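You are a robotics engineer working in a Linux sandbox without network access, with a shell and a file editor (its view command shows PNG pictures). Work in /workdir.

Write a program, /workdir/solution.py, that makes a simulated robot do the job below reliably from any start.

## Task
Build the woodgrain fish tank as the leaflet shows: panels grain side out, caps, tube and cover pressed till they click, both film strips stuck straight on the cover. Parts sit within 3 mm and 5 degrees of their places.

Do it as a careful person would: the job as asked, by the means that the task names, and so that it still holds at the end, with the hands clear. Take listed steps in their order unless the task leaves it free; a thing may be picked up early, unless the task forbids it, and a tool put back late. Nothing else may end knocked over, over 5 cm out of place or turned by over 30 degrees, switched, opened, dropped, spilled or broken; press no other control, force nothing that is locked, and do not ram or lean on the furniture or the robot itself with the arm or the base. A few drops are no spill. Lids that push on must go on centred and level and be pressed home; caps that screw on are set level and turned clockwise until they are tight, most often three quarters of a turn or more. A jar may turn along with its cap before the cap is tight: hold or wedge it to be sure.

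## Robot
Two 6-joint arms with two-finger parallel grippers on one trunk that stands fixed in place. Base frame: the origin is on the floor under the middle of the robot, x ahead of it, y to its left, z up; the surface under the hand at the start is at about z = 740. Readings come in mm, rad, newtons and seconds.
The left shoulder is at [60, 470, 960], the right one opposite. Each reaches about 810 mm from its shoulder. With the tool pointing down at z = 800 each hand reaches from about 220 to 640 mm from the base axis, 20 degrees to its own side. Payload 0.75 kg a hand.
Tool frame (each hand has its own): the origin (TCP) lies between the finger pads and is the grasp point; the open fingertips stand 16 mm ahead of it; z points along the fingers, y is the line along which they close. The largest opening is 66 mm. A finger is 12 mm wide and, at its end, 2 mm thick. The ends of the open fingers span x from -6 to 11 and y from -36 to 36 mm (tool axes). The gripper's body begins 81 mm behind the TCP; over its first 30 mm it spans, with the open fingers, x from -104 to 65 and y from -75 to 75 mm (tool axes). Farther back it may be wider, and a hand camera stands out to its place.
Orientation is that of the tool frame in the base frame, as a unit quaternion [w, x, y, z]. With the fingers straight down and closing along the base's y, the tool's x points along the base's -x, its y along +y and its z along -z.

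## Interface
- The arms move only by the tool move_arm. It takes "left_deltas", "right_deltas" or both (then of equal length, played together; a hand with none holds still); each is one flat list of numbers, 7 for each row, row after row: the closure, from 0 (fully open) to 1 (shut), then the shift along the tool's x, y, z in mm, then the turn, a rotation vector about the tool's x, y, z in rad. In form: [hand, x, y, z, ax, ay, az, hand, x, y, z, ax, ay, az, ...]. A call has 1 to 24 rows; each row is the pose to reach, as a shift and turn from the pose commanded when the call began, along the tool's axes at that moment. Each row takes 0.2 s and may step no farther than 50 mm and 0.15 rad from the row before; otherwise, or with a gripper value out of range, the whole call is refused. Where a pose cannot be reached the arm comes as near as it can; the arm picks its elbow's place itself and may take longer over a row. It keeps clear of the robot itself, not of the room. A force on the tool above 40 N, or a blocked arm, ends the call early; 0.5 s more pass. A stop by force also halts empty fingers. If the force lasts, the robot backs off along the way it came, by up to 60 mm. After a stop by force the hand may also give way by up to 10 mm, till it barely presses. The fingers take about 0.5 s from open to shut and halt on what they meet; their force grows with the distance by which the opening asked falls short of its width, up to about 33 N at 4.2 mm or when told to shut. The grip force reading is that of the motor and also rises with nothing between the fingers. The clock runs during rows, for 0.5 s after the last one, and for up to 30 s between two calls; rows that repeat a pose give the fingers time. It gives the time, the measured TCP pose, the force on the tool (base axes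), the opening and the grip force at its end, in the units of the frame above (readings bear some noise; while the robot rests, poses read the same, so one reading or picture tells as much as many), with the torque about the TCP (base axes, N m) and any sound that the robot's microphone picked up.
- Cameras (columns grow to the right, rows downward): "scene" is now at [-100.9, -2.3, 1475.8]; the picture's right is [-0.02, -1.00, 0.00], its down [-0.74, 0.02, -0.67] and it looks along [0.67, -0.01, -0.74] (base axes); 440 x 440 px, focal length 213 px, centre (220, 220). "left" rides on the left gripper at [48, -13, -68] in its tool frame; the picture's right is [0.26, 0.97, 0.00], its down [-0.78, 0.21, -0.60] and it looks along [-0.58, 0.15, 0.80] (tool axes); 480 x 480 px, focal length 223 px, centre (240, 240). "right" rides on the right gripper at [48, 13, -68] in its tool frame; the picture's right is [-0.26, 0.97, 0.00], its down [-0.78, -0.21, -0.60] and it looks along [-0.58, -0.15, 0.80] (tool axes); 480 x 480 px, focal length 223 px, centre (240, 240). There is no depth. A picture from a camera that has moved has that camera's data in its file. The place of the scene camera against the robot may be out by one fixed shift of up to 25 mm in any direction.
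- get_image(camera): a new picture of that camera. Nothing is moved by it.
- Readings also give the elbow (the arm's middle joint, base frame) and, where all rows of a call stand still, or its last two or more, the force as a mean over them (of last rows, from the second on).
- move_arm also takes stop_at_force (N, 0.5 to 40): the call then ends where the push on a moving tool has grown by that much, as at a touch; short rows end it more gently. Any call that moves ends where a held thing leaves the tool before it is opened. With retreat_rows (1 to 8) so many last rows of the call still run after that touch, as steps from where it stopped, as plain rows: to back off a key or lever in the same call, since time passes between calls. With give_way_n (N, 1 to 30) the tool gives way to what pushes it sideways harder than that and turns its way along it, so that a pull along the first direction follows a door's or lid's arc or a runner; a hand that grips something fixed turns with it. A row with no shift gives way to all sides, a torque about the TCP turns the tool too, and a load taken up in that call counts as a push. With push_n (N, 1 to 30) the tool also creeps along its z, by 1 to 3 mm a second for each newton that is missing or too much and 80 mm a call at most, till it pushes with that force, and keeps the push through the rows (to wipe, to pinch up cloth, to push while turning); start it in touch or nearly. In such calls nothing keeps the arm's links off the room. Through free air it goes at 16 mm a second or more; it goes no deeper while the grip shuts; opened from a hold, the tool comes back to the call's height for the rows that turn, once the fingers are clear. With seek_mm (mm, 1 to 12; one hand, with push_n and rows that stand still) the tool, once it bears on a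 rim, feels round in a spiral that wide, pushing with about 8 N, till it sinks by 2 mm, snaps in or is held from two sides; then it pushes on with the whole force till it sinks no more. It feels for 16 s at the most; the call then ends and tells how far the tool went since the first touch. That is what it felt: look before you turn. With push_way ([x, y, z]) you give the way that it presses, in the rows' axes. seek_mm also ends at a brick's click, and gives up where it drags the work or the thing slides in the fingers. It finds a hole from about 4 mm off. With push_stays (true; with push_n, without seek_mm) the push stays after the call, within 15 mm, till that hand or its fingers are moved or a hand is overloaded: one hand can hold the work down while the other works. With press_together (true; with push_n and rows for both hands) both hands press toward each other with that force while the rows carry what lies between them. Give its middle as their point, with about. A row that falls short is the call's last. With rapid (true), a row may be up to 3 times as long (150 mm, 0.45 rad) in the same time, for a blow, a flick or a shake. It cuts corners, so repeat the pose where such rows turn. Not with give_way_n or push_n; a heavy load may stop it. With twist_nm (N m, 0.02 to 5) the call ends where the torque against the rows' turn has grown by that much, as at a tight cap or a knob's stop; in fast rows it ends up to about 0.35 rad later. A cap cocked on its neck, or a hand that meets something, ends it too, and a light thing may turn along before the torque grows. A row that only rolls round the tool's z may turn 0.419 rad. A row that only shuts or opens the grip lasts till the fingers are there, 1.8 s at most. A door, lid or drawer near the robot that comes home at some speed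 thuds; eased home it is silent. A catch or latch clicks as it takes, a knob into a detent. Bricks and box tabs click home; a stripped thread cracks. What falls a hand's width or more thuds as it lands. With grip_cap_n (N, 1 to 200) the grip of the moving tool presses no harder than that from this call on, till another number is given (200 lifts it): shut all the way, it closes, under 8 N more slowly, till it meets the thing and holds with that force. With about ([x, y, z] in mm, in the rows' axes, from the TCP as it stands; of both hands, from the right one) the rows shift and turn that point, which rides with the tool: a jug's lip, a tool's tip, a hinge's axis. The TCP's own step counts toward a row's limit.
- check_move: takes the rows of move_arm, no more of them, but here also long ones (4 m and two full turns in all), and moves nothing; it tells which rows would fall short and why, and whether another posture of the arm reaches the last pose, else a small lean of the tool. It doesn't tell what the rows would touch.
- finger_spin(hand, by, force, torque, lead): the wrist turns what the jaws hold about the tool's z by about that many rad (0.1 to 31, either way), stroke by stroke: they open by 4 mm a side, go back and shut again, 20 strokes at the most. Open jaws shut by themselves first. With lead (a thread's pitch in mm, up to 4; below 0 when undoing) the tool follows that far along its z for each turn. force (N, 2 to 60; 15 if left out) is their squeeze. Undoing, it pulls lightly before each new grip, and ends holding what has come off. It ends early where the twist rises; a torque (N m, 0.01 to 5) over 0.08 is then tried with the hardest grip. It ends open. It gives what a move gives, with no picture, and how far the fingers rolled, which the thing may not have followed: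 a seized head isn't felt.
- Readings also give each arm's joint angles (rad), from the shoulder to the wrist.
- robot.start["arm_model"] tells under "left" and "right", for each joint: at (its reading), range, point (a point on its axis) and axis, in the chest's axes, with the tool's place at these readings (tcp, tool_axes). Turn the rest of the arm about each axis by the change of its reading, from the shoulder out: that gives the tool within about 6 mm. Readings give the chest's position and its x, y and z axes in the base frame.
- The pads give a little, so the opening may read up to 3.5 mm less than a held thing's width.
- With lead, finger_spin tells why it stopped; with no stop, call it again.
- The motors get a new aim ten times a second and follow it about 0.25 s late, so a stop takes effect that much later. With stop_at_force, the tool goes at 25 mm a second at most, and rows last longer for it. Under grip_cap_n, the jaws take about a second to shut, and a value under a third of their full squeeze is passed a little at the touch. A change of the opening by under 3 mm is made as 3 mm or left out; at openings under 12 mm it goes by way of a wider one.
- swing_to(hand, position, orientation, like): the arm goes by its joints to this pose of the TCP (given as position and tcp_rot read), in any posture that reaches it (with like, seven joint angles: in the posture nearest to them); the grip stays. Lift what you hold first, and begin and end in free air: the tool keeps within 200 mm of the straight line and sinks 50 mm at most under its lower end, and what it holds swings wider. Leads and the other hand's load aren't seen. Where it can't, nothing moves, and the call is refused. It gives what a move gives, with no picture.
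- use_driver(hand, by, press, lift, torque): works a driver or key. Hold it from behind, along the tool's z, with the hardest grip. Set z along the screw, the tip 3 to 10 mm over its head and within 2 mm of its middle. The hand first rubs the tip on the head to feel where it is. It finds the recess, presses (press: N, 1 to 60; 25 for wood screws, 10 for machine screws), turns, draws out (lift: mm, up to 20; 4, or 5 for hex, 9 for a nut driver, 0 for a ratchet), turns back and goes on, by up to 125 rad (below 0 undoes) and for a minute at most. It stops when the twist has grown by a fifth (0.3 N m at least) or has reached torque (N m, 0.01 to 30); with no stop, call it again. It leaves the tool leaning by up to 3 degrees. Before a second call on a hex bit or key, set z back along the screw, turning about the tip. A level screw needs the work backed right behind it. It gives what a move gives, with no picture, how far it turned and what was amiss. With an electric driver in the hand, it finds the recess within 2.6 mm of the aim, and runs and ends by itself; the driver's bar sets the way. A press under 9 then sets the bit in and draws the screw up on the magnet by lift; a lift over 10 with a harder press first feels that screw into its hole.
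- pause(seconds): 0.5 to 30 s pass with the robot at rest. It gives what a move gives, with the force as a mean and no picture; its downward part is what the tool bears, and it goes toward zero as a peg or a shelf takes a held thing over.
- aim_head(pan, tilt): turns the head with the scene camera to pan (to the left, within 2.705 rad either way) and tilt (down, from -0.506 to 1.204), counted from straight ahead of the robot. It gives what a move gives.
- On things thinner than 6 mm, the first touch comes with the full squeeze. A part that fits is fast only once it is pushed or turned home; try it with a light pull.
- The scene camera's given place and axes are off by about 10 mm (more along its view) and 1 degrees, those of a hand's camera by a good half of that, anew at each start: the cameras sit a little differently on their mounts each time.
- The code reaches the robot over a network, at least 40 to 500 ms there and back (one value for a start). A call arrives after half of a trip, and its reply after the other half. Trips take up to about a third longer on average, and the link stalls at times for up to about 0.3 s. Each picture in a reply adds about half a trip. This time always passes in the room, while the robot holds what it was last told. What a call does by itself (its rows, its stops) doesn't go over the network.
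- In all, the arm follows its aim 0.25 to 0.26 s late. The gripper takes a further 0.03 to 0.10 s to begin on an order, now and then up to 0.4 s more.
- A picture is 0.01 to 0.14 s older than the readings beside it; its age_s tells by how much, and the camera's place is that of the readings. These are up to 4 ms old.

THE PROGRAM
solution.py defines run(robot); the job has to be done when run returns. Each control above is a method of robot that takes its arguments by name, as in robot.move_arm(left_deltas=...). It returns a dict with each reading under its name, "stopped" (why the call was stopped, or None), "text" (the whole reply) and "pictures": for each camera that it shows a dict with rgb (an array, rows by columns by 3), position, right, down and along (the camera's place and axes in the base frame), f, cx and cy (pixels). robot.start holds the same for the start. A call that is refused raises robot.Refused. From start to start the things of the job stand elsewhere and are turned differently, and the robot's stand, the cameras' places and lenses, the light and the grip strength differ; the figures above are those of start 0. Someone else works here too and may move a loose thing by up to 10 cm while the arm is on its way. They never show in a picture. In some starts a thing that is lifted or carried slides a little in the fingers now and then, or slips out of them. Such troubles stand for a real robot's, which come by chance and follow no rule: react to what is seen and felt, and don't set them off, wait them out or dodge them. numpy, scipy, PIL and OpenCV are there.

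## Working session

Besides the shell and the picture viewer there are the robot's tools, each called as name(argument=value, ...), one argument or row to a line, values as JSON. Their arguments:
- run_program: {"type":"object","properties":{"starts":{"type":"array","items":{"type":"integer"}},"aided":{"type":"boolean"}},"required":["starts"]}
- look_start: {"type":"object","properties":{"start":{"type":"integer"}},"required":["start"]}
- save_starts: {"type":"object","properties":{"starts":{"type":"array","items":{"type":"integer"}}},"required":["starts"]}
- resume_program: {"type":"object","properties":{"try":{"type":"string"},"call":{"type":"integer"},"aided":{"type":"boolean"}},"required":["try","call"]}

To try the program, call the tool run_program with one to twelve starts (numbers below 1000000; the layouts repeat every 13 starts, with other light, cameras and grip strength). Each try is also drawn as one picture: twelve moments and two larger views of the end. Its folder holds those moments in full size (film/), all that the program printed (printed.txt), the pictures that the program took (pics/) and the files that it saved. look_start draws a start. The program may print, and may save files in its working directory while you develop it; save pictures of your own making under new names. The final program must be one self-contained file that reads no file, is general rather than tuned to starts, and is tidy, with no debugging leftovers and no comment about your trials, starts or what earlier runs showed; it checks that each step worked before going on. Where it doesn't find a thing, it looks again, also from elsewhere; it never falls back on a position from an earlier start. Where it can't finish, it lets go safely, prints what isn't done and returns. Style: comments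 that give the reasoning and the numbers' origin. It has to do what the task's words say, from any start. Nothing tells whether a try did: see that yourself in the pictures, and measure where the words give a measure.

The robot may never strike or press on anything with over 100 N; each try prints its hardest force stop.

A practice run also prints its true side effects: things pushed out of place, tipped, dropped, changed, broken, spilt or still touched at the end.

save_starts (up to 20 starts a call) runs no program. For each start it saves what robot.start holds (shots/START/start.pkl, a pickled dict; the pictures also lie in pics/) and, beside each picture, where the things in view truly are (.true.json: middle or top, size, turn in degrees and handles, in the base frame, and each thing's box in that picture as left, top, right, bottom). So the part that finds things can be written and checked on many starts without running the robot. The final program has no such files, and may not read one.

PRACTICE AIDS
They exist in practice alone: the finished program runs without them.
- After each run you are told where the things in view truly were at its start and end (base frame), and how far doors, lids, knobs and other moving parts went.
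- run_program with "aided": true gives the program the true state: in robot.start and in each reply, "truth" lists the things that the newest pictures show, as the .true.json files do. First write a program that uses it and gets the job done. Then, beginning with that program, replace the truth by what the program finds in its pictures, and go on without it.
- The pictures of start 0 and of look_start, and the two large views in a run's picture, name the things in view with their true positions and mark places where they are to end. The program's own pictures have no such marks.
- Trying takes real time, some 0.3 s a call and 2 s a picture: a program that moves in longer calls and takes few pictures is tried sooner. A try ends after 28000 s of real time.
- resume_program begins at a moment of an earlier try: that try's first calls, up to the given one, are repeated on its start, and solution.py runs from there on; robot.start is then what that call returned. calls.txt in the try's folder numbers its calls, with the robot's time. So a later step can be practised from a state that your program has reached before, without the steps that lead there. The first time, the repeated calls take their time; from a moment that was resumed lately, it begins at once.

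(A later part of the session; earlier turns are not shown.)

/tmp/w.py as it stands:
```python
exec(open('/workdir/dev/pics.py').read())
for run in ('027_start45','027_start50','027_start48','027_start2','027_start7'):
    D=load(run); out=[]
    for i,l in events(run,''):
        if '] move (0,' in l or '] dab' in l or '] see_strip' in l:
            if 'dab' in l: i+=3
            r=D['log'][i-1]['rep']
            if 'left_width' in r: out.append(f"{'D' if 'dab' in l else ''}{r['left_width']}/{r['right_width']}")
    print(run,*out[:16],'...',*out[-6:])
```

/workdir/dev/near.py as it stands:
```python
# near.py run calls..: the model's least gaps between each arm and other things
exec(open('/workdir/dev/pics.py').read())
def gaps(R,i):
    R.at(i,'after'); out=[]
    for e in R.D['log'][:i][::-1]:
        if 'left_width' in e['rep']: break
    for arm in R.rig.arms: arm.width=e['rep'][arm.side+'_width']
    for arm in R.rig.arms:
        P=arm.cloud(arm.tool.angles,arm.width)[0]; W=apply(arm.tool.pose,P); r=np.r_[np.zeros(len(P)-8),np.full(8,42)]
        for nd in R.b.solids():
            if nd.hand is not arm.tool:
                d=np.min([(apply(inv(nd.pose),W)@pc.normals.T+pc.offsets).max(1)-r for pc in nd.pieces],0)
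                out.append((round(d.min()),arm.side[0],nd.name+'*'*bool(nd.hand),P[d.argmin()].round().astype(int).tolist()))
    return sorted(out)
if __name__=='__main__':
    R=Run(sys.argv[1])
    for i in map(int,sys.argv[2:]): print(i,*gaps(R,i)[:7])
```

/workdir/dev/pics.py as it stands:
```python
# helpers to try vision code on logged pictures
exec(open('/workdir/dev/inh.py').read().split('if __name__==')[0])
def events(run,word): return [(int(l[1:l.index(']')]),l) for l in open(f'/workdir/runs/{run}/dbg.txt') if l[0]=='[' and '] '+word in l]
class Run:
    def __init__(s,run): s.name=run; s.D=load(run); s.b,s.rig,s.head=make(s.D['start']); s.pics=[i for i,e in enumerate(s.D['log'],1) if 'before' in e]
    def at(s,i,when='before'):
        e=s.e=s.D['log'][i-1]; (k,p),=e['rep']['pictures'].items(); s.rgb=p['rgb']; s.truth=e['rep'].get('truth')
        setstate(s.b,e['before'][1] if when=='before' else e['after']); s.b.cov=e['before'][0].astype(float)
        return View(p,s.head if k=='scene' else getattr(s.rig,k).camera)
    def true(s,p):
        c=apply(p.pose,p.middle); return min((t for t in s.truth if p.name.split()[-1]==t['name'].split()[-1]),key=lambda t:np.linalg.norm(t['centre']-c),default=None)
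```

```bash
cd /workdir && ls runs | tail -8 && ls runs/042_start152 && grep -n "^\[6[2-9][0-9]\]\|^\[7" runs/042_start152/dbg.txt | cut -c1-220 | sed -n 1,120p
```

```text
041_start148
041_start149
042_start150
042_start151
042_start152
042_start153
042_start154
042_start155
calls.txt
ck191.pkl
ck234.pkl
ck273.pkl
ck29.pkl
ck301.pkl
ck339.pkl
ck373.pkl
ck416.pkl
ck42.pkl
ck446.pkl
ck473.pkl
ck505.pkl
ck583.pkl
ck620.pkl
ck772.pkl
dbg.txt
film
film.png
log.pkl
pics
printed.txt
solution.py
4:[7] search
51:[72]   look l 0.50/424 board 0.63/89 long panel(LOST) 0.05/155
52:[72] TROUBLE the long panel has been moved
53:[74] search
54:[75]   look s 0.87/292 tank 0.42/38 tube 0.58/12
55:[77]   look l 0.97/1037
56:[79]   look l 0.99/678
513:[620]   look l 0.89/349 finger* 0.48/21 short panel 0.68/74
514:[620] SEATED [-0.2  0.4 -0.1  0.  -0.  -0.2]
515:[620] checkpoint
516:[620] ===== 15 lay_film  clock None
517:[622] __init__ [(10, 180), (0, 0)] 
518:[626]   look l 0.86/500 finger* 0.63/38 short panel 0.32/22
519:[627]   look r 0.93/492
520:[628] move (22, 22, -17) [ 2.   0.7 -6.5  0.4 -0.3 -0. ] [-0.1 -0.5  0.9] [0.1 1.7 0. ] [(309, 44, 772, 0), (364, 44, 772, 0)] 2s
521:[629] move (22, 22, -17) [-0.9 -0.1 -8.1  0.5  0.2 -0.2] [-0.4  0.6  1.5] [-0.7 -2.  -0.4] [(309, 44, 772, 0), (364, 44, 772, 0)] 
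522:[630]   look l 0.94/437
523:[631]   look r 0.95/530 film strip 0.66/32
524:[632] move (22, -0.5, -20) [  1.3   0.6 -10.2  -0.3  -0.    1.8] [-0.5  1.1  0.4] [ 1.7  2.8 -0.4] [(309, 44, 772, 0), (364, 44, 772, 0)] 
525:[633] move (22, -0.5, -20) [ -1.9  -0.5 -11.8   0.4   0.2  -1.3] [-0.6  0.7  0.5] [-1.4 -0.9  0.7] [(309, 44, 772, 0), (364, 44, 772, 0)] 
526:[634] move (22, -0.5, -20) [  0.9  -0.  -10.5  -0.   -0.1   0.5] [0.1 0.1 0.4] [ 0.6 -0.1 -0.1] [(309, 44, 772, 0), (364, 44, 772, 0)] 
527:[635] move (22, 0, -2) [-1.  -0.7  3.  -0.4  0.4 -0.3] [ 1.7 -0.6 -2.9] [ 0.3  0.2 -1. ] [(309, 44, 777, 0), (364, 44, 772, 0)] 2s
528:[636] move (14, 0, -1) [-0.1 -0.6  4.5 -0.1 -0.  -0.6] [ 1.8 -0.6 -1.5] [-0.8  0.  -1.2] [(309, 44, 780, 0), (364, 44, 772, 0)] 
529:[637] move (6, 1.7, -1.5) [ 0.5  0.1  1.3  0.2 -0.3 -1. ] [ 1.2 -1.1 -0.3] [ 0.3  0.6 -1.1] [(309, 44, 779, 0), (364, 44, 772, 0)] 2s
530:[639] move (0, -4, 12) [-1.   0.4 11.1  0.   0.1 -1. ] [ 0.4  0.8 -1.8] [ 0.1  0.  -0.9] [(307, 44, 785, 0), (364, 43, 772, 0)] 4s
531:[640] move (0, -9, 24) [-0.8  2.  23.4 -1.3  0.2 -1.1] [ 1.9  1.  -1.9] [0.2 2.3 1.2] [(308, 46, 792, 0), (364, 43, 772, 0)] 4s
532:[641] move (0, -12, 40) [-1.   0.9 38.5  0.5  0.3 -1.2] [-0.2  1.  -1.6] [ 1.1  0.8 -0.3] [(307, 44, 801, 1), (364, 43, 772, 0)] 3s
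533:[642] move (0, -6, 55) [-1.   1.  55.1  0.3  0.1 -1.1] [ 1.8  0.5 -1.3] [ 0.1  1.5 -1.1] [(308, 44, 821, 1), (364, 43, 772, 0)] 3s
534:[643] move (0, -1, 55) [-1.  -0.6 54.9  1.1  0.2 -0.9] [-0.3 -0.2 -0.5] [ 0.  -0.4 -0.8] [(308, 43, 828, 1), (364, 43, 772, 0)] 2s
535:[644] move (0, np.float64(0.7827560895096837), 55) [-1.   0.2 55.1  0.2  0.3 -0.9] [ 1.  -1.   0.1] [ 0.4  0.6 -0.8] [(308, 44, 833, 1), (364, 43, 772, 0)] 2s
536:[645] move (0, np.float64(2.307648050064826), 55) [-0.7 -0.5 56.7  1.2  0.1 -1. ] [ 1.  -2.8 -1.1] [ 0.4  2.6 -0.7] [(308, 43, 835, 1), (364, 43, 772, 0)] 2s
537:[646] move (0, np.float64(2.327080201280063), 55) [-0.1 -0.5 56.   0.   0.1 -1. ] [ 1.2 -2.9 -1.4] [-2.   1.  -1.1] [(309, 44, 833, 2), (364, 43, 772, 0)] 2s
538:[647] move (0, np.float64(2.4834143455215476), 55) [-1.7 -0.2 56.1 -0.2  0.4 -0.9] [-1.  -5.3 -1.5] [-0.1  4.3 -1.1] [(307, 43, 834, 1), (364, 43, 772, 0)] 2s
539:[648] move (0, -6, 55) [-1.7  1.  54.7 -0.7  0.3 -0.8] [-0.8  0.8 -0.1] [-1.7 -0.1 -0.8] [(307, 44, 821, 2), (364, 43, 772, 0)] 2s
540:[650] move (0, -2, 28) [-1.5  1.  25.4  0.4  0.6 -0.6] [ 2.5 -0.8  0.4] [-0.9 -0.6 -1.5] [(522, 28, 937, 1), (364, 43, 772, 0)] 10s
541:[651] move (0, -2, 28) [-0.8  1.  27.  -1.4  0.2 -0.6] [ 0.6  0.7 -0.8] [-4.8 -1.8 -0.8] [(523, 29, 938, 2), (364, 43, 772, 0)] 
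542:[652] move (0, np.float64(0.25597887971626676), 14) [ 0.  -0.4 13.6 -0.4  0.2 -0.5] [ 2.7 -1.3 -1.2] [-1.3  0.  -0.4] [(524, 27, 931, 0), (364, 43, 772, 0)] 3s
543:[653] move (0, np.float64(2.574349875010343), 10) [-1.2 -0.3 11.7 -0.4  0.  -0.5] [ 2.3 -1.7 -1.1] [-0.9  1.3 -0.5] [(523, 27, 930, 0), (364, 43, 772, 0)] 
544:[654]   look l 0.77/276 film strip 0.55/82
545:[655]   look r 0.65/253 tank 0.57/14 film strip 0.27/62
546:[655] see_strip 0.4305555555555556 [-6.4 -0.  13.3 -0.5  5.7 -0.9] 2s
547:[656] move (0, np.float64(2.1438451012080737), 7) [-2.   0.8  8.4 -0.4  0.1 -0.6] [-0.5  0.   0. ] [ 1.5  2.  -0.1] [(523, 28, 924, 0), (364, 43, 772, 0)] 3s
548:[657] move (0, np.float64(2.277998599164936), 4.5) [-0.3  0.9  5.1 -0.8  0.  -0.6] [ 3.9 -1.4 -0.6] [-2.1 -0.4 -0.8] [(526, 28, 920, 0), (364, 43, 772, 0)] 2s
549:[658] move (0, np.float64(1.9725725269656231), 2.5) [ 0.1  0.7  3.9 -0.6 -0.3 -0.6] [ 2.5 -1.2  1. ] [2.9 2.1 0.7] [(525, 27, 919, 8), (364, 43, 772, 0)] 3s
550:[659] move (0, np.float64(1.925619685525102), -1) [ 0.4  1.4  3.1 -0.7 -0.1 -0.5] [1.1 0.4 2.1] [1.6 1.6 0.7] [(525, 28, 918, 1), (364, 43, 772, 0)] 4s
551:[660]   look l 0.76/289 hood 0.50/8 film strip 0.47/73
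552:[661]   look r 0.61/252 finger* 0.00/15 long panel 0.67/9 film strip 0.18/65
553:[661] see_strip 0.3333333333333333 [2.1 0.  0.5 0.  0.  1.9] 3s
554:[662] move (0, -9, 24) [-0.8  0.2 23.5  1.1  0.1 -0.8] [1.7 0.4 0.4] [-3.3 -0.9 -0.8] [(522, 27, 930, 0), (364, 43, 772, 0)] 9s
555:[663]   look l 0.80/195 plinth 0.50/24 cover 0.67/57 film strip(LOST) 0.00/0
556:[664]   look r 0.81/167 short panel 0.69/48 film strip(LOST) 0.00/0
557:[665] move (0, -2, 28) [-0.  -1.1 28.2  0.7 -0.1 -0.4] [ 3.9 -1.5  0.1] [-2.1 -1.5 -1.3] [(523, 26, 939, 1), (364, 43, 772, 0)] 3s
558:[666] move (0, np.float64(0.6878282717294291), 14) [-0.2  0.3 14.2 -0.6 -0.1 -0.3] [ 2.  -0.9 -1.3] [ 3.1  2.  -0.1] [(523, 27, 928, 0), (364, 43, 772, 0)] 2s
559:[667] move (0, np.float64(2.1531661237621913), 10) [-1.4  0.1 10.1 -0.3  0.2 -0.2] [ 3.9 -3.2  0.6] [-0.9  2.  -0.6] [(522, 27, 926, 0), (364, 43, 772, 0)] 2s
560:[668]   look l 0.72/283 film strip 0.32/77
561:[669]   look r 0.73/244 finger* 0.00/9 film strip 0.27/51
562:[669] see_strip 0.3046875 [ 1.1 -0.3 10.2  0.6 -2.9 -0.8] 2s
563:[670] move (0, np.float64(2.1084926077073423), 7) [-1.6 -0.3  6.9  0.   0.2 -0.4] [ 3.2 -0.8  0.3] [-5.7 -1.  -1.3] [(522, 27, 923, 0), (364, 43, 772, 0)] 2s
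564:[671] move (0, np.float64(2.137199533345333), 4.5) [-1.2  0.2  5.1 -1.5  0.1 -0.5] [ 2.1 -0.5 -1.2] [-7.7 -2.6 -0.9] [(523, 28, 921, 2), (364, 43, 772, 0)] 2s
565:[672] move (0, np.float64(2.1345125357595585), 2.5) [-1.1  0.   3.5  0.4 -0.1 -0.3] [-0.2  1.2  0.1] [-2.6 -0.6  0.5] [(523, 27, 919, 1), (364, 43, 772, 0)] 4s
566:[673] move (0, np.float64(2.259445850097871), -1) [-0.7  0.4  2.7  0.2  0.1 -0.3] [-1.5  0.6  2.7] [-6.1 -1.2 -1.4] [(523, 28, 918, 0), (364, 43, 772, 0)] 5s
567:[674]   look l 0.64/329 film strip 0.22/88
568:[675]   look r 0.64/263 cover 0.64/14 film strip 0.19/70
569:[675] see_strip 0.20253164556962025 [-0.7 -0.  -0.5 -0.  -0.1 -0.2] 3s
570:[676] move (0, -9, 24) [ 0.1  1.  21.   0.3  0.2 -0.5] [ 0.2  1.6 -1.4] [ 4.1  1.7 -0.5] [(523, 28, 928, 0), (364, 43, 772, 0)] 8s
571:[677]   look l 0.86/212 cover 0.69/58 film strip(LOST) 0.00/0
572:[678]   look r 0.80/166 hood 0.64/11 short panel 0.64/50 film strip(LOST) 0.00/0
573:[679] move (0, -2, 28) [-1.4 -0.3 24.8  0.4 -0.   0.2] [ 3.8 -2.5 -0.9] [ 4.6  4.2 -1.2] [(522, 27, 933, 3), (364, 43, 772, 0)] 4s
574:[680] move (0, np.float64(-1.5138151028566373), 14) [-0.   0.4 14.9 -0.9 -0.3  0.3] [ 2.8 -0.1 -0.9] [ 4.9  2.8 -0.5] [(524, 28, 925, 1), (364, 43, 772, 0)] 4s
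575:[681] move (0, np.float64(-0.6450775269279585), 10) [ 0.3  0.2  9.6 -0.2 -0.1  0.4] [ 1.4  0.3 -1.2] [2.9 1.5 0. ] [(524, 28, 922, 1), (364, 43, 772, 0)] 4s
576:[682]   look l 0.71/287 film strip 0.29/77
577:[683]   look r 0.75/245 finger* 0.00/9 film strip 0.39/59
578:[683] see_strip 0.33088235294117646 [ 1.6 -0.2 10.   0.5 -2.7 -0.7] 2s
579:[684] move (0, np.float64(1.6348392624034749), 7) [-0.8  0.1  7.1  0.5  0.1 -0. ] [ 0.7 -0.8 -0.3] [ 0.6  1.4 -1.2] [(522, 27, 923, 0), (364, 43, 772, 0)] 3s
580:[685] move (0, np.float64(2.3405849216009957), 4.5) [-1.3 -0.   4.6 -0.2 -0.1  0.1] [ 1.7 -0.9 -1. ] [-1.3  0.1 -0.9] [(522, 27, 920, 1), (364, 43, 772, 0)] 3s
581:[686] move (0, np.float64(2.4758812919969153), 2.5) [-1.8  0.4  3.  -0.3  0.2  0.1] [-0.3 -1.9  0.5] [-1.9  1.5 -0.6] [(522, 28, 919, 1), (364, 43, 772, 0)] 3s
582:[687] move (0, np.float64(2.401627278542099), -1) [-0.7  0.1  2.6  0.1  0.  -0.1] [ 1.5 -0.2  1.6] [0.7 2.4 2.3] [(523, 27, 918, 0), (364, 43, 772, 0)] 4s
583:[688]   look l 0.68/328 hood 0.46/13 film strip 0.41/87
584:[689]   look r 0.63/273 finger* 0.00/8 finger* 0.60/10 cover 0.69/13 film strip 0.19/72
585:[689] see_strip 0.31446540880503143 [-1.4 -0.  -0.4 -0.  -0.1 -0.4] 3s
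586:[690] move (0, -9, 24) [-0.6  0.9 21.3 -0.   0.2 -0.2] [-0.3  0.8 -1.1] [ 0.2  0.3 -0.2] [(523, 28, 928, 0), (364, 43, 772, 0)] 8s
587:[691]   look l 0.84/209 plinth 0.68/28 cover 0.69/58 film strip(LOST) 0.00/0
588:[692]   look r 0.78/173 hood 0.62/13 short panel 0.65/51 film strip(LOST) 0.00/0
589:[693] move (0, -2, 28) [-1.4  0.5 24.6  0.3  0.4  0.2] [ 3.  -2.6 -0.9] [ 3.4  4.  -0.8] [(522, 28, 933, 0), (364, 43, 772, 0)] 3s
590:[694] move (0, np.float64(-2.1909133706736714), 14) [ 0.7 -0.7 12.2  0.8  0.1  0.1] [2.5 0.5 0.9] [-1.4 -1.  -1.5] [(526, 27, 923, 0), (364, 43, 772, 0)] 4s
591:[695] move (0, np.float64(0.5738752472288966), 10) [-0.7 -0.3 10.   0.5 -0.1  0.1] [ 3.1 -1.7 -1.3] [-2.  -0.6 -1.1] [(523, 28, 923, 0), (364, 43, 772, 0)] 5s
592:[696]   look l 0.70/270 film strip 0.26/70
593:[697]   look r 0.66/252 finger* 0.00/17 film strip 0.31/58
594:[697] see_strip 0.28125 [ 1.9  0.1 12.3  0.1 -0.1 -2.1] 2s
595:[698] move (0, np.float64(1.0438699986148017), 7) [ 0.   0.6  6.5 -0.4 -0.   0.2] [-1.4 -0.9 -1.3] [ 5.6  2.9 -0.4] [(523, 29, 922, 1), (364, 43, 772, 0)] 4s
596:[699] move (0, np.float64(2.1761939868395026), 4.5) [-0.   0.8  6.1 -0.6 -0.2  0.2] [ 1.7 -1.8  0.3] [ 3.1  2.9 -0.7] [(522, 28, 921, 1), (364, 43, 772, 0)] 4s
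597:[700] move (0, np.float64(2.354794885493073), 2.5) [-0.2  0.   4.4 -0.2 -0.4  0.3] [ 2.3 -1.7 -1. ] [-4.   0.7 -2.1] [(522, 27, 920, 1), (364, 43, 772, 0)] 4s
598:[701] move (0, np.float64(2.3246475953085626), -1) [ 0.1 -0.1  4.  -0.2 -0.2  0.1] [ 0.7 -2.8  1.4] [-1.7  0.7  0. ] [(523, 27, 919, 0), (364, 43, 772, 0)] 4s
599:[702]   look l 0.59/316 cover 0.28/36 short panel 0.62/60 film strip 0.37/83
600:[703]   look r 0.57/286 finger* 0.00/18 film strip 0.18/79
601:[703] see_strip 0.2777777777777778 [-0.3  0.  -0.1 -0.2  0.  -0.3] 3s
602:[703] TROUBLE the film strip has slipped out
603:[703] take_back
604:[706] move (0, -2, 28) [ 3.2  0.2 39.9  0.2 -0.4 -0.8] [-1.8  1.7 11.3] [-0.6 -2.1  7.1] [(312, 44, 822, 3), (364, 43, 772, 0)] 26s
605:[707] move (0, 0, 1) [ 8.6  0.5 34.  -0.5 -1.5 -1.3] [-5.4  6.2 27.6] [-3.1 -6.3 19.2] [(317, 44, 824, 1), (364, 43, 772, 0)] 7s
606:[709]   >> stopped in row 11 (right hand): the force on the tool passed its limit at 40 N (the readings are from after the stop); the commanded pose is now the measured one | 
607:[714] search
608:[716]   look s 0.79/159 plinth 0.59/22 long panel 0.38/8 film strip 0.55/11
609:[719]   look l 0.89/480 plinth 0.57/23 hood 0.55/49 cover 0.00/16
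610:[721]   look l 0.81/558 hood 0.59/27 cover 0.00/46 cap 0.60/15
611:[725]   look r 0.73/572 finger* 0.34/68 hood 0.36/36 cover 0.00/31
612:[727]   look r 0.51/492 finger* 0.00/16 board 0.53/134 plinth 0.37/41 hood 0.09/11 cover 0.00/15 tank 0.59/17 short panel 0.06/68 cap 0.45/11 cap 0.00/8
613:[728] find film strip False [-136.    1.   24.   -0.    0.    0.] 22s
614:[730]   look l 0.96/545
615:[732]   look l 0.96/383
616:[734]   look l 0.88/285 short panel 0.67/39 cap 0.14/14
617:[736]   look l 1.00/191
618:[739]   look r 0.68/447 finger* 0.31/72 board 0.54/165 film strip 0.70/46
619:[741]   look r 0.71/277 finger* 0.19/37
620:[743]   look r 0.56/314 finger* 0.07/45 board 0.41/140
621:[745]   look r 0.75/179 board 0.61/115
622:[746] find film strip False [-136.    1.   24.   -0.    0.    0.] 27s
623:[747] __init__ [(0, 0), (0, 0)] 
624:[752]   look l 0.52/290 finger* 0.50/10 board 0.66/50 plinth 0.57/65 film strip(LOST) 0.07/57 cap 0.33/43
625:[753]   look r 0.65/381 finger* 0.66/41 finger* 0.35/81 plinth 0.28/75 cap 0.67/12
```

```bash
cd /workdir && cat src/30_vision.py
```

```text
# ----------------------------------------------------------------------------
# One Kalman filter holds all that is uncertain: the errors of the arms'
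# readings, the cameras' mounts and the pose of each thing on what carries it.
# Pictures update it through the things' edges. So whatever one picture shows
# together is known well against each other, whatever the readings' errors are.
# ----------------------------------------------------------------------------

class Node:
    """A frame that rides on its parent, with six states for the error of its pose."""

    size, found, seated = 6, True, False

    def __init__(self, world, name, parent=None, local=np.eye(4), pieces=()):
        self.world, self.name, self.parent, self.pieces = world, name, parent, list(pieces)
        self.local = local.copy()
        self.states = world.enrol(self)

    @property
    def pose(self):
        return self.local if self.parent is None else self.parent.pose @ self.local

    def gain(self):
        """The frame's twist in the base for a change of each state."""
        G = np.zeros((6, len(self.world.cov))) if self.parent is None else self.parent.gain()
        G[:, self.states] = adjoint(self.pose)[:, :self.size]
        return G

    def nudge(self, change):
        self.local = self.local @ twist(change)

    def doubt(self, sigmas, about=np.eye(4)):
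        """It may have moved by about so much (mm and degrees, in a frame on it)."""
        root = adjoint(about) * sigmas * [1, 1, 1, DEG, DEG, DEG]
        self.world.cov[self.states, self.states] += root @ root.T

    def put(self, parent, local, sigmas, about=np.eye(4)):
        """Starts anew from a pose on a parent."""
        self.parent, self.local = parent, local.copy()
        self.world.cov[self.states, :] = self.world.cov[:, self.states] = 0
        self.doubt(sigmas, about)

    def hand_to(self, parent):
        """Changes the carrier, keeping the pose and all that is known of it."""
        F = np.eye(len(self.world.cov))
        F[self.states] = np.linalg.solve(adjoint(self.pose), self.gain() - parent.gain())
        self.parent, self.local = parent, inv(parent.pose) @ self.pose
        self.world.cov = F @ self.world.cov @ F.T

    @property
    def hand(self):
        """The tool that carries it, if any."""
        return self if isinstance(self, Tool) else self.parent and self.parent.hand

    def rides_on(self, other):
        return self is other or (self.parent is not None and self.parent.rides_on(other))


class Fixture(Node):
    """A frame whose pose on its parent is known exactly."""

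    size = 0

    def nudge(self, change):
        pass


class Tool(Node):
    """The true tool frame: the read joint angles plus errors in three groups.

    Six fixed offsets, four sags in proportion to the weight's lever about a
    joint, and six loose angles (play, load) that are renewed as the arm moves.
    The offsets' 0.04 rad each add up to the 2 to 6 degrees that the robot is said to be off."""

    size = 16
    LOOSE = np.array([1.5, 1.5, 2.5, 3, 3, 3.5]) * 1e-3

    def __init__(self, world, side):
        stand = Node(world, side + " shoulder", None, shift(*shoulder(side)))
        stand.doubt([2, 2, 2, 0.4, 0.4, 0])
        super().__init__(world, side + " hand", stand)
        self.side, self.joints, self.local = side, np.zeros(6), np.zeros(self.size)
        self.weights = self.basis(self.joints)
        world.cov[self.states, self.states] = np.diag(np.r_[np.full(6, 0.04), np.full(4, 0.01), self.LOOSE] ** 2)

    def basis(self, q):
        levers = -jacobian(self.side, q, apply(forward(self.side, q), [0, 0, -110]))[2]
        return np.hstack([np.eye(6), np.diag(levers / [1, 500, 300, 100, 100, 1])[:, 1:5], np.eye(6)])

    @property
    def origin(self):
        return self.parent.pose @ shift(*-shoulder(self.side))

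    @property
    def angles(self):
        return self.joints + self.weights @ self.local

    @property
    def pose(self):
        return self.origin @ forward(self.side, self.angles)

    def gain(self):
        G = self.parent.gain()
        G[:, self.states] = jacobian(self.side, self.angles, np.zeros(3)) @ self.weights
        return G

    def nudge(self, change):
        self.local = self.local + change

    def loosen(self, share):
        """Lets so much of what is known of each loose angle lapse."""
        loose = np.arange(self.states.stop - 6, self.states.stop)
        keep = np.sqrt(1 - np.clip(share, 0, 1)) * np.ones(6)
        cov = self.world.cov
        cov[loose, :] *= keep[:, None]
        cov[:, loose] *= keep
        cov[loose, loose] += (1 - keep ** 2) * self.LOOSE ** 2
        self.local = self.local * np.r_[np.ones(self.size - 6), keep]

    def moved_to(self, q):
        self.loosen(1 - np.exp(-np.abs(q - self.joints).max() / 0.3))
        self.joints, self.weights = q, self.basis(q)


class View:
    """A picture and the camera's node."""

    def __init__(self, picture, camera):
        self.camera, self.f = camera, picture["f"]
        self.centre = np.array([picture["cx"], picture["cy"]]) - 0.5
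        self.image = cv2.GaussianBlur(picture["rgb"].astype(np.float32), (0, 0), 0.6)
        self.size = len(self.image)
        self.hands = None  # for a view that is kept: the hands' pieces, where they were in it

    def pixels(self, points):
        """Pixels of points given in the camera's frame."""
        return points[..., :2] / np.maximum(points[..., 2:], 1e-3) * self.f + self.centre

    def rays(self, pixels):
        flat = (pixels - self.centre) / self.f
        return np.concatenate([flat, np.ones_like(flat[..., :1])], -1)

    def inside(self, pixels, border=3):
        return ((pixels > border) & (pixels < self.size - 1 - border)).all(-1)

    def colours(self, pixels):
        grid = pixels.astype(np.float32)
        return cv2.remap(self.image, grid[..., 0], grid[..., 1], cv2.INTER_LINEAR, borderMode=cv2.BORDER_REPLICATE)


# Log RGB to brightness and two hues. The hues weigh more, as shadows leave them alone.
OPPONENT = np.array([[1 / 3, 1 / 3, 1 / 3], [2.5, -2.5, 0], [0.75, 0.75, -1.5]])


def tone(rgb):
    return np.log(np.asarray(rgb, np.float32) + 12) @ OPPONENT.T


TONES = tone([rgb for rgb, _ in COLOURS.values()])
SPREADS = np.array([spread for _, spread in COLOURS.values()])


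def cast(view, placed, pixels):
    """Depth and colour of the first piece on the ray of each pixel."""
    rays, up = view.rays(pixels), view.camera.pose[2, :3]
    depth, colour = np.full(len(rays), np.inf), np.full(len(rays), COLOUR["unknown"])
    for piece, T in placed:
        corners = apply(T, piece.points)
        if piece.glass or corners[:, 2].max() < 5:
            continue
        near = np.arange(len(rays))
        if corners[:, 2].min() > 5:
            spots = view.pixels(corners)
            (left, top), (right, bottom) = spots.min(0), spots.max(0)
            u, v = pixels.T
            near = np.flatnonzero((u >= left) & (u <= right) & (v >= top) & (v <= bottom))
        if not len(near):
            continue
        normals = piece.normals @ T[:3, :3].T
        slope = rays[near] @ normals.T + 1e-12
        reach = (normals @ T[:3, 3] - piece.offsets) / slope
        entries = np.where(slope < 0, reach, -np.inf)
        enter, leave = entries.max(1), np.where(slope > 0, reach, np.inf).min(1)
        hit = (enter < leave) & (enter > 0) & (enter < depth[near])
        depth[near[hit]] = enter[hit]
        colour[near[hit]] = np.where(normals @ up > 0.5, *piece.colours.T)[entries[hit].argmax(1)]
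    return depth, colour


class Marks:
    """Points on the edges that a view should show, with the change of tone across each."""

    def __init__(self, view, bodies, others, spacing):
        to_camera = inv(view.camera.pose)
        frames = {body: to_camera @ body.pose for body in [*bodies, *others]}
        ends, owner = [np.zeros((0, 2, 3))], [np.zeros(0, int)]
        for i, body in enumerate(bodies):
            eye = inv(frames[body])[:3, 3]
            for piece in body.pieces:
                front = (piece.normals @ eye + piece.offsets > 0)[piece.faces]
                shown = front.any(1) if piece.creases else front[:, 0] != front[:, 1]
                ends.append(apply(frames[body], piece.ends[shown]))
                owner.append(np.full(shown.sum(), i))
        ends, owner = np.concatenate(ends), np.concatenate(owner)

        # Walk along the edges in fine steps and keep a point every `spacing` pixels.
        way = ends[:, 1] - ends[:, 0]
        counts = np.ceil(np.linalg.norm(way, axis=1) / 0.6).astype(int)
        edge = np.repeat(np.arange(len(ends)), counts)
        step = way[edge] / counts[edge, None]
        points = ends[edge, 0] + step * (np.arange(len(edge)) - (np.cumsum(counts) - counts)[edge] + 0.5)[:, None]
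        pixels = view.pixels(points)
        along = view.pixels(points + step) - pixels
        length = np.linalg.norm(along, axis=1) * (view.inside(pixels) & (points[:, 2] > 15))
        keep = np.flatnonzero(np.diff(np.cumsum(length) // spacing, prepend=0))
        points, pixels, along, owner = points[keep], pixels[keep], unit(along[keep]), owner[edge[keep]]
        across = along[:, ::-1] * [1, -1]

        # An edge counts where nothing hides it and no second one, nearly as strong, runs right beside it.
        probes = pixels + np.array([-1.6, -0.15, 0, 0.15, 1.6])[:, None, None] * across
        placed = [(piece, T) for body, T in frames.items() for piece in body.pieces] + (view.hands or [])
        depth, colour = (a.reshape(5, -1) for a in cast(view, placed, probes.reshape(-1, 2)))
        steps = np.diff(TONES[colour[[0, 1, 3, 4]]], axis=0)
        before, here, after = np.linalg.norm(steps, axis=2)
        keep = ((depth[2] > points[:, 2] - 0.7) & (here > 0.35) & (np.maximum(before, after) < 0.55 * here)
                & (colour < COLOUR["print"]).all(0))
        # Chrome mirrors what is round it: its edges are plain on the board, but not at the fingers or the hood.
        lying = np.array([not (body.hand or body.seated) for body in bodies], bool)
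        keep &= (colour != COLOUR["chrome"]).all(0) | lying[owner]
        self.view, self.bodies = view, bodies
        self.points, self.pixels, self.along, self.across, self.owner, self.change, distinct = (
            a[keep] for a in (points, pixels, along, across, owner, steps.sum(0), MATERIAL[colour[0]] != MATERIAL[colour[4]]))
        # Between two faces of one material, an edge may vanish with the light and a shadow pass for it.
        self.trust = np.where(distinct, 1, 0.25)
        self.sure = distinct & (np.linalg.norm(self.change * [0.4, 1, 1], axis=1) > 0.32)

    def slopes(self):
        """Pixels across the edge for a change of each state."""
        camera = self.view.camera
        pose, (x, y, z) = camera.pose, self.points.T
        a, b = self.across.T
        push = np.stack([a, b, -(a * x + b * y) / z], 1) * (self.view.f / z)[:, None] @ pose[:3, :3].T
        wrench = np.hstack([push, np.cross(apply(pose, self.points), push)])
        base = camera.gain()
        H = np.zeros((len(wrench), base.shape[1]))
        for i, body in enumerate(self.bodies):
            H[self.owner == i] = wrench[self.owner == i] @ (body.gain() - base)
        return H

    def matches(self, reach):
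        """For each pixel within `reach` across each edge: the exact place of a step
        of tone that peaks there, and how well (0 to 1) it suits the expected one."""
        steps = np.arange(-reach - 2, reach + 3)
        line = self.pixels[:, None] + steps[:, None] * self.across[:, None]
        rgb = sum(self.view.colours(line + k * self.along[:, None]) for k in (-1.3, 0, 1.3)) / 3
        way, size = unit(self.change), np.linalg.norm(self.change, axis=1)[:, None]
        level = (rgb * (way @ OPPONENT / (rgb.mean(1) + 12))[:, None]).sum(2)
        slope = level[:, 2:] - level[:, :-2]
        before, here, after = slope[:, :-2], slope[:, 1:-1], slope[:, 2:]
        place = steps[2:-2] + 0.5 * (after - before) / np.maximum(2 * here - before - after, 1e-6)
        tones = tone(rgb)
        jump = tones[:, 4:] - tones[:, :-4]
        rise = (jump * way[:, None]).sum(2)
        likeness = rise / (np.linalg.norm(jump, axis=2) + 1e-6)
        quality = np.clip((rise - 0.1) / (0.35 * size + 1e-6), 0, 1) * np.clip((likeness - 0.3) / 0.4, 0, 1)
        peak = (here > before) & (here >= after) & (here > 0.03) & self.view.inside(line[:, 2:-2], 1)
        return np.where(peak, place, 0), quality * peak


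class World:
    def __init__(self):
        self.nodes, self.cov = [], np.zeros((0, 0))
        self.random = np.random.default_rng(0)

    def enrol(self, node):
        self.nodes.append(node)
        self.cov = np.pad(self.cov, (0, node.size))
        return slice(len(self.cov) - node.size, len(self.cov))

    def save(self):
        return self.cov.copy(), [(node.parent, node.local) for node in self.nodes]

    def restore(self, saved):
        self.cov = saved[0].copy()
        for node, (parent, local) in zip(self.nodes, saved[1]):
            node.parent, node.local = parent, local

    def nudge(self, change):
        for node in self.nodes:
            node.nudge(change[node.states])

    def solids(self):
        return [node for node in self.nodes if node.pieces and node.found]

    def marks(self, view, bodies, spacing=4.0):
        return Marks(view, bodies, [body for body in self.solids() if view.hands is None or not body.hand], spacing)

    def search(self, marks, moved):
        """The change of the states that lays most edges on suitable steps of tone.

        A cloud of guesses from the filter's own spread is drawn ever tighter round
        the best ones, on scores that are blurred ever less."""
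        H = marks.slopes()
        values, vectors = np.linalg.eigh(self.cov)
        root = vectors * np.sqrt(np.maximum(values, 0))
        squares, ways = np.linalg.eigh(root.T @ (H.T @ H) @ root)
        count = int(np.clip((squares > len(H)).sum(), 1, 8))
        S, ways = np.sqrt(np.abs(squares[::-1][:count])), root @ ways[:, ::-1][:, :count]
        spread = S / np.sqrt(len(H))
        if np.linalg.norm(spread) < 1.2:
            return 0 * moved
        U = H @ ways / S
        # The few edges that lie across the many count for more: they alone fix that direction.
        weights = marks.trust * (U ** 2).sum(1) ** 0.7
        reach = int(np.clip(4 * np.linalg.norm(spread), 8, 60))
        quality, rows, before = marks.matches(reach)[1], np.arange(len(H)), (H @ moved) @ U / S
        guesses = self.random.normal(size=(1500, count)) * np.linspace(0, 1.3, 1500)[:, None]
        for blur in np.geomspace(max(spread[0] / 2.5, 1.5), 1.0, 7):
            ramp = np.arange(-int(2.5 * blur), int(2.5 * blur) + 1)
            scores = ndimage.grey_dilation(np.log(quality + 1e-4), structure=-0.5 * (ramp[None] / blur) ** 2)
            scores = np.pad(np.exp(scores), ((0, 0), (1, 1)))
            at = np.clip(np.rint(guesses @ (U * S).T).astype(int) + reach + 1, 0, 2 * reach + 2)
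            total = scores[rows, at] @ weights / weights.sum() - 0.003 * ((guesses + before) ** 2).sum(1)
            best = guesses[np.argsort(-total)[:30]]
            jitter = self.random.normal(size=(600, count)) * np.minimum(blur / spread / np.sqrt(count), 0.6)
            guesses = np.vstack([best, np.tile(best, (20, 1)) + jitter])
        return ways @ best[0]

    def fit(self, view, bodies):
        """Updates the filter from the edges of these bodies. Gives each one's support:
        the share of its expected edge points that the picture shows, and their number."""
        moved = np.zeros(len(self.cov))
        identity = np.eye(len(moved))
        information = 0 * identity
        # After a large step the marks lie beside other stretches of their edges, so the search is repeated.
        for _ in range(3):
            marks = self.marks(view, bodies, 6.0)
            if len(marks.owner) < 6:
                break
            change = self.search(marks, moved)
            small = np.abs(marks.slopes() @ change).max() < 5
            self.nudge(change)
            moved = moved + change
            if small:
                break
        for widths in ((3.0, 2.5, 2.0, 1.5), (1.5, 1.2, 1.0, 0.8), (0.8, 0.7)):
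            marks = self.marks(view, bodies)
            if not len(marks.owner):
                break
            H = marks.slopes()
            place, quality = marks.matches(int(3 * widths[0]) + 1)
            change = 0 * moved
            for width in widths:
                miss = place - (H @ change)[:, None]
                pull = quality * np.exp(-0.5 * (miss / width) ** 2)
                total = pull.sum(1)
                # Errors along an edge go together, so a point counts as if it were
                # 1.2 pixels off, not the 0.2 that its own noise would give.
                weight = marks.trust * total / (total + 0.2) / max(1.2, width) ** 2
                target = (pull * place).sum(1) / (total + 1e-9) + H @ moved
                information = H.T @ (H * weight[:, None])
                change = np.linalg.solve(identity + self.cov @ information, self.cov @ (H.T @ (weight * target))) - moved
            self.nudge(change)
            moved = moved + change
        cov = np.linalg.solve(identity + self.cov @ information, self.cov)
        self.cov = (cov + cov.T) / 2
        return self.support(view, bodies)

    def support(self, view, bodies, within=1.2):
        marks, supports = self.marks(view, bodies, within / 0.3), collections.defaultdict(lambda: (0.0, 0))
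        if len(marks.owner):
            place, quality = marks.matches(int(within) + 1)
            found = ((np.abs(place) < within) & (quality > 0.3)).any(1)
            counts = np.bincount(marks.owner, marks.sure, len(bodies))
            shares = np.bincount(marks.owner, found & marks.sure, len(bodies)) / np.maximum(counts, 1)
            supports.update(zip(bodies, zip(shares, counts)))
        return supports
```

```bash
cd /workdir && python dev/ov.py 042_start152 2 480 660 661 674 675 && cat dev/ov.py && cat dev/w.py
```

```text
# ov.py run cols size call[:name[:half]][-] ...   pictures with the fitted edges ('-' at the end: without)
exec(open('/workdir/dev/replay.py').read())
def setstate(b,snap):
    N=[n for n in b.nodes if len(snap)==len(b.nodes) or n is not b.platform]
    for n,(par,loc,q,found) in zip(N,snap):
        n.parent=None if par is None else N[par]; n.local=loc; n.found=found
        if q is not None: n.joints=q; n.weights=n.basis(q)
if __name__=="__main__":
  os.system("rm -f /workdir/v/a.png")
  D=load(sys.argv[1]); b,rig,head=make(D['start']); ims=[]; size=int(sys.argv[3])
  for a in sys.argv[4:]:
    plain=a.endswith('-'); i,*z=a.rstrip('-').split(':'); e=D['log'][int(i)-1]; (k,p),=e['rep']['pictures'].items()
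    v=View(p,head if k=='scene' else getattr(rig,k).camera); setstate(b,e['after'] if 'after' in e else next(l['after'] for l in D['log'][int(i)::-1] if 'after' in l))
    B=[f for a_ in rig.arms for f in a_.fingers]+b.bodies(); crop=None; w=v.size
    if z:
        w=2*int(z[-1])
        if len(z)==3: u=[int(z[0]),int(z[1])]
        else:
            X=getattr(rig,z[0]).tool.pose[:3,3] if z[0] in SIDE else [apply(q.pose,q.middle) for q in b.parts if (q.hand if z[0]=='held' else z[0] in q.name)][0]
            u=v.pixels(apply(inv(v.camera.pose),X)); u=u if k=='scene' else v.size-1-u
        crop=(*u,w)
    ims.append(overlay(b,v,p['rgb'],[] if plain else B,size/w,crop,flip=k!='scene',text=f'{i} {k[0]}')[:size,:size])
  sheet(ims,int(sys.argv[2]))
# a dry worker in the state after a logged picture
exec(open('/workdir/dev/near.py').read().split("if __name__")[0])
def worker(run,i,now=None):
    R=Run(run); R.at(max(p for p in R.pics if p<=i),'after'); h=Worker.__new__(Worker); h.bench,h.rig,h.head,h.R=R.b,R.rig,R.head,R
    h.lenses={a:View(R.D['start']['pictures'][a.side],a.camera) for a in R.rig.arms}
    e=next(e for e in R.D['log'][:now or i][::-1] if 'left_width' in e['rep'])
    for a in R.rig.arms:
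        a.read(e['rep']); a.aim=a.tool.joints
        for p in R.b.parts:
            if p.parent is a.tool: a.held=p; a.grasp=min(p.grasps,key=lambda g:np.abs(g.pose-inv(p.local)).sum())
    for p in R.b.parts: p.seated=p is not R.b.plinth and p.rides_on(R.b.plinth)
    return h
def why(h,arm,q,opening=None):
    P,M=arm.cloud(q,opening or arm.width); W=apply(arm.pose_at(q),P); out=[]
    for nd in h.bench.solids():
        if nd.hand is not arm.tool:
            f=lambda W:np.min([(apply(inv(nd.pose),W)@pc.normals.T+pc.offsets).max(1) for pc in nd.pieces],0)
            d=f(W)-M; out.append((round(d.min(),1),nd.name,P[d.argmin()].round().astype(int).tolist()))
            if arm.held: out.append((round(f(apply(arm.pose_at(q)@arm.held.local,arm.held.skin)).min(),1),nd.name,'held'))
    return [(float(a),b,c) for a,b,c in sorted(out,key=lambda o:o[0])[:3]]
```

View /workdir/v/a.png

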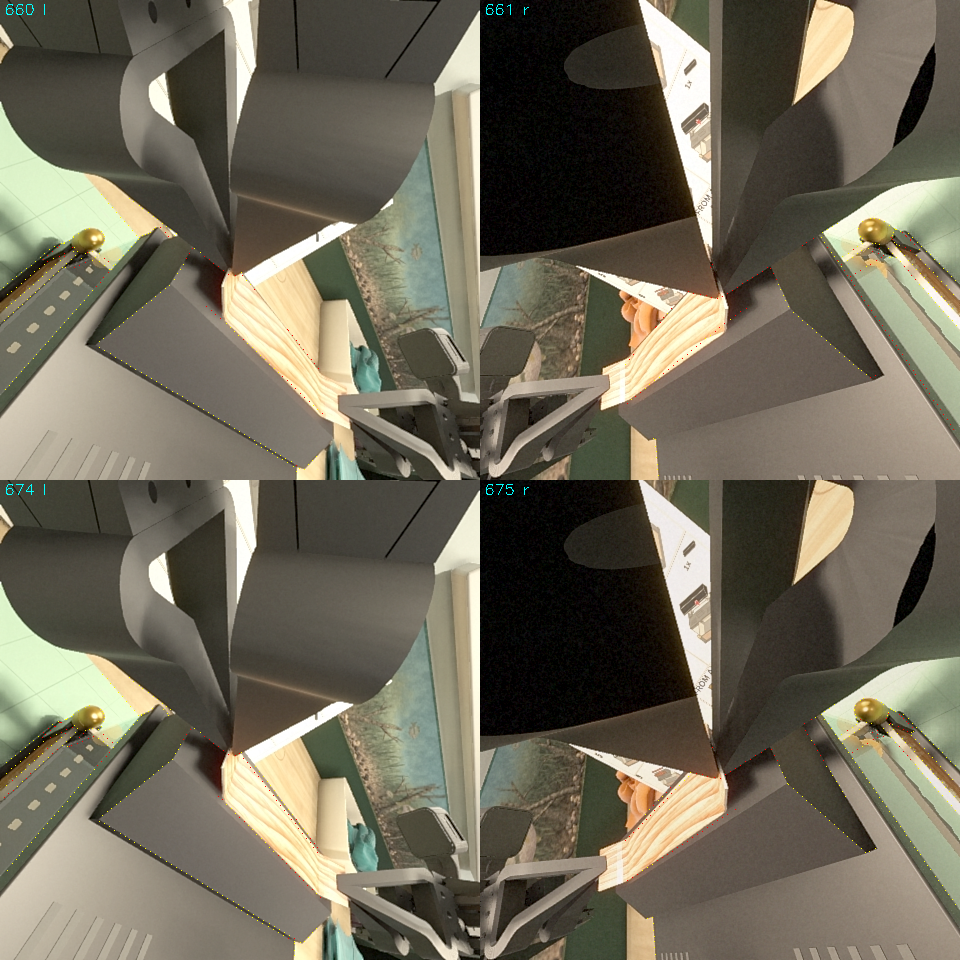

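```bash
cd /workdir && python dev/ov.py 042_start152 2 480 674:280:340:110 675:200:340:110 674:280:340:110- 675:200:340:110- && cat src/20_shapes.py && sed -n 1,140p src/25_parts.py
```

```text
# ----------------------------------------------------------------------------
# Shapes: every thing is a few convex pieces, which serve both to predict its
# edges in a picture and to keep the hands off it.
# ----------------------------------------------------------------------------

# Each surface's median RGB in pictures balanced on the board, and the spread of its hue.
COLOURS = {
    "table": ((175, 153, 106), 0.1), "board": ((145, 180, 140), 0.1),
    "dark": ((80, 79, 70), 0.1), "dark side": ((33, 34, 28), 0.15),
    "grain": ((220, 150, 90), 0.25), "grain side": ((100, 66, 33), 0.3),
    "pale": ((230, 218, 177), 0.08), "pale side": ((125, 116, 88), 0.08),
    "wood": ((110, 84, 55), 0.2), "white": ((212, 214, 197), 0.1), "silver": ((195, 203, 188), 0.08),
    "gold": ((112, 104, 40), 0.28), "chrome": ((140, 143, 130), 0.1),
    # Against these two no edge is sought: it couldn't be told from their own.
    "print": ((212, 214, 197), 0.1), "unknown": ((128, 128, 128), 9.0),
}
COLOUR = {name: i for i, name in enumerate(COLOURS)}
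MATERIAL = np.array([COLOUR[name.split()[0]] for name in COLOURS])


class Piece:
    """A convex solid. `paint` names its colour, or does so for a face's normal. The light comes from
    above, so that may be a pair: the colour of a face while it looks up, and a darker one otherwise."""

    def __init__(self, points, paint, creases=False, edges=True, glass=False):
        hull = ConvexHull(np.asarray(points, float))
        planes, face = np.unique(hull.equations.round(4) + 0.0, axis=0, return_inverse=True)
        self.points, self.triangles = hull.points[hull.vertices], hull.points[hull.simplices]
        self.normals, self.offsets = planes[:, :3], planes[:, 3]
        self.colours = np.array([[COLOUR[name] for name in np.broadcast_to(paint(n) if callable(paint) else paint, 2)]
                                 for n in self.normals])
        self.creases, self.glass = creases, glass
        found = [(*np.delete(hull.simplices[i], k), face[i], face[j])
                 for i, others in enumerate(hull.neighbors) for k, j in enumerate(others)
                 if edges and not glass and i < j and face[i] != face[j]]
        found = np.array(found, int).reshape(-1, 4)
        self.ends, self.faces = hull.points[found[:, :2]], found[:, 2:]


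def box(xs, ys, zs, paint, bevel=0.0, **options):
    corners = np.array(list(itertools.product(xs, ys, zs)), float)
    if bevel:
        inward = bevel * np.sign(corners.mean(0) - corners)
        corners = np.vstack([corners + inward * (1 - axis) for axis in np.eye(3)])
    return Piece(corners, paint, **options)


def lathe(profile, paint, frame=np.eye(4), sides=20, **options):
    """A solid of revolution about z from (radius, height) pairs."""
    angles = np.arange(sides) * 2 * np.pi / sides
    points = [(r * np.cos(a), r * np.sin(a), z) for r, z in profile for a in angles]
    return Piece(apply(frame, points), paint, **options)


def skin(pieces, spacing):
    """Points all over the pieces' surfaces, their corners among them."""
    points = []
    for a, b, c in np.concatenate([piece.triangles for piece in pieces]):
        n = int(np.linalg.norm([a - b, b - c, c - a], axis=1).max() / spacing) + 1
        i, j = np.triu_indices(n + 1)
        points.append(a + np.outer(j / n, b - a) + np.outer(i / n, c - b))
    points = np.vstack([piece.points for piece in pieces] + points)
    return points[np.unique(np.rint(points / spacing), axis=0, return_index=True)[1]]


def span(half, middle=0.0):
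    return middle - half, middle + half


BLACK, GRAIN, PALE = ((name, name + " side") for name in ("dark", "grain", "pale"))


# A thing's frame: the origin under its middle, x away from the robot and y to the
# left when it stands as in the leaflet. Outer sizes are the kit's and the task's;
# the details were measured in close pictures.

def finger_shape(sign):
    """A finger, from its gripping face: the blade as it looks, its end at its full 2 mm, and the root."""
    blade = [(x, y, 13.5) for x in (-0.4, 9.9) for y in (0.1, 0.4)]
    blade += [(-22, 5.9, -48.1), (-22, 25, -48.1), (19.5, 6.2, -36.1), (19.5, 23.3, -36.1)]
    root = [(x, y, z) for x, z in ((19, -34), (26, -42), (28, -50), (25, -58), (-23, -45), (-25, -90), (18, -90))
            for y in (4.5, 24.5 if z > -40 else 29)]
    return [Piece(np.array(blade) * [1, sign, 1], "dark side"),
            box((-0.4, 9.9), (0, 2 * sign), (0, 13.5), "unknown", glass=True),
            Piece(np.array(root) * [1, sign, 1], "unknown", edges=False)]


def palm_shape(side):
    """The fingers' rail, the motor, the block on the back, the camera and the wrist."""
    blocks = (((-30, 29), span(75), (-118, -81)), ((-27, 30), span(20), (-165, -118)),
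              ((-104, -27), span(42), (-152, -100)), ((38, 65), span(12, -14 * SIDE[side]), (-88, -63)))
    return [box(*block, "unknown", edges=False) for block in blocks] + [
        lathe([(44, -235), (44, -150)], "unknown", sides=8, edges=False)]


def forearm_shape():
    """From the wrist back to the elbow."""
    return [lathe([(42, -FOREARM), (42, 0)], "unknown", sides=8, edges=False)]


BOARD = np.array([170.0, 430.0])  # half sizes of the green board
TABLE = -9.0  # the table's top, from the board's


def board_shape():
    return [box(span(BOARD[0]), span(BOARD[1]), (TABLE, 0), ("board", "table"), creases=True)]


def table_shape():
    """The table, as far as it matters round the board."""
    return [box((-190, 430), (-600, 520), (-50, TABLE), "table", edges=False)]


def platform_shape():
    """What the arms stand on, in the base frame; check_move refuses poses up to x = 182 and z = 836."""
    return [box((-300, 195), span(700), (600, 850), "unknown", glass=True)]


def leaflet_shape():
    """It leans on its stand like a tent."""
    return [Piece([(x, y, z) for x, z in ((-96, 0), (0, 265), (96, 0)) for y in span(210)], "print", edges=False)]


RACK_SLOTS = (-57, -19, 19, 57)


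def rack_shape():
    return [box(span(72), span(50), (0, 8), "wood", edges=False)] + [
        box(span(2.5, x + side), span(50), (8, 18), "wood", edges=False) for x in RACK_SLOTS for side in (-5, 5)]


def block_shape():
    return [box(span(40), span(60), (0, 23.5), "unknown", edges=False)]


def rest_shape():
    return [box(span(18), span(50), (0, 8), "wood", edges=False)] + [
        box(span(4, x), span(4, y), (8, 25), "wood", edges=False) for x in (-13, 13) for y in (-44, 44)]


FOLD, TAB = 66.0, 22.0  # where a film strip's end bends, and its length from there
DROOP = -6.5  # degrees by which the ends are bent where they overhang the block


def strip_shape(bend):
    """Its grained face. The ends are bent up by so many degrees."""
    end = apply(shift(y=FOLD) @ turn(0, bend * DEG), list(itertools.product(span(13.5), (0, TAB), (0.2, 0.5))))
    return [box(span(13.5), span(FOLD), (0.2, 0.5), "grain"), Piece(end, "grain"), Piece(end * [1, -1, 1], "grain")]


def panel_shape(length):
    """The grain faces -x."""
    return [box(span(2), span(length / 2), (0, 40), lambda normal: GRAIN if normal[0] < -0.5 else PALE, creases=True)]


POSTS = [(67.5 * sx, 107.5 * sy) for sx in (1, -1) for sy in (1, -1)]
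FLOOR, POST_TOP = 8.0, 48.0


def plinth_shape():
    """A floor and four posts, each with a peg and with two grooves, 6 mm wide and deep."""
    pieces = [box(span(75), span(115), (0, FLOOR), BLACK, 1.0)]
    for x, y in POSTS:
        for xs, ys in ((span(6), span(6)), ((-6, -3), (-12, 6)), ((3, 6), (-12, 6)),
                       ((-12, 6), (-6, -3)), ((-12, 6), (3, 6))):
            pieces.append(box(x + np.sign(x) * np.array(xs), y + np.sign(y) * np.array(ys),
                              (FLOOR - 1, POST_TOP), BLACK, 1.0))
        pieces.append(lathe([(2.9, 47), (2.9, 55), (2, 56)], BLACK, shift(x, y), 12))
    return pieces


def tank_shape():
    """Only the black rim shows reliably; the glass is there to be kept clear of."""
    walls = [wall for s in (-1, 1) for wall in (((s * 60, s * 57), span(100)), (span(60), (s * 100, s * 97)))]
    return ([box(*wall, (110, 120), "dark side") for wall in walls]
            + [box(*wall, (0, 110), "unknown", glass=True) for wall in walls])


HANDLE, PADS, LAMP = -30.0, 30.0, 35.0  # their places behind the hood's middle


def hood_shape():
    """Lip, plate, handle and reflector; at each end a pad for the cover, a socket and a clip."""
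    pieces = [box(span(56), span(96), (0, 5), "dark side", edges=False),
              box(span(62), span(102), (4.2, 9), BLACK, 1.2),
              box(span(5.8, HANDLE), span(21.8), (8, 26.7), BLACK, 1.0),
              box(span(16, PADS), span(66), (8, 9.3), "silver")]
    for s in (-1, 1):
        pieces += [box(span(24, PADS), (s * 69, s * 92), (9, 13), "dark", edges=False),
                   box(span(11, LAMP), (s * 69, s * 78), (12, 31), ("white", "unknown"), 0.5)]
        pieces += [box(span(2.5, LAMP + x), span(3, s * 58), (8, 25), "unknown", edges=False) for x in span(10.5)]
    return pieces


def cover_shape():
    outline = ((28, 0), (28, 30), (-6, 30), (-28, 8), (-28, 0))
    return [Piece([(x, y, z) for x, z in outline for y in span(95)], BLACK, creases=True)]


def tube_shape():
    """Its origin is the middle of its axis."""
    return [lathe([(radius, first), (radius, last)], paint, turn(0, np.pi / 2), 24)
            for radius, first, last, paint in ((7.75, -58, 58, "white"), (8, 58, 68, "chrome"), (8, -68, -58, "chrome"))]


def cap_shape():
    dome = [(7.6 * np.cos(a), 12 + 7.2 * np.sin(a)) for a in np.array([0, 20, 40, 60, 80]) * DEG]
    return [lathe([(7.1, 0), (7.6, 0.5), *dome], "gold")]
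```

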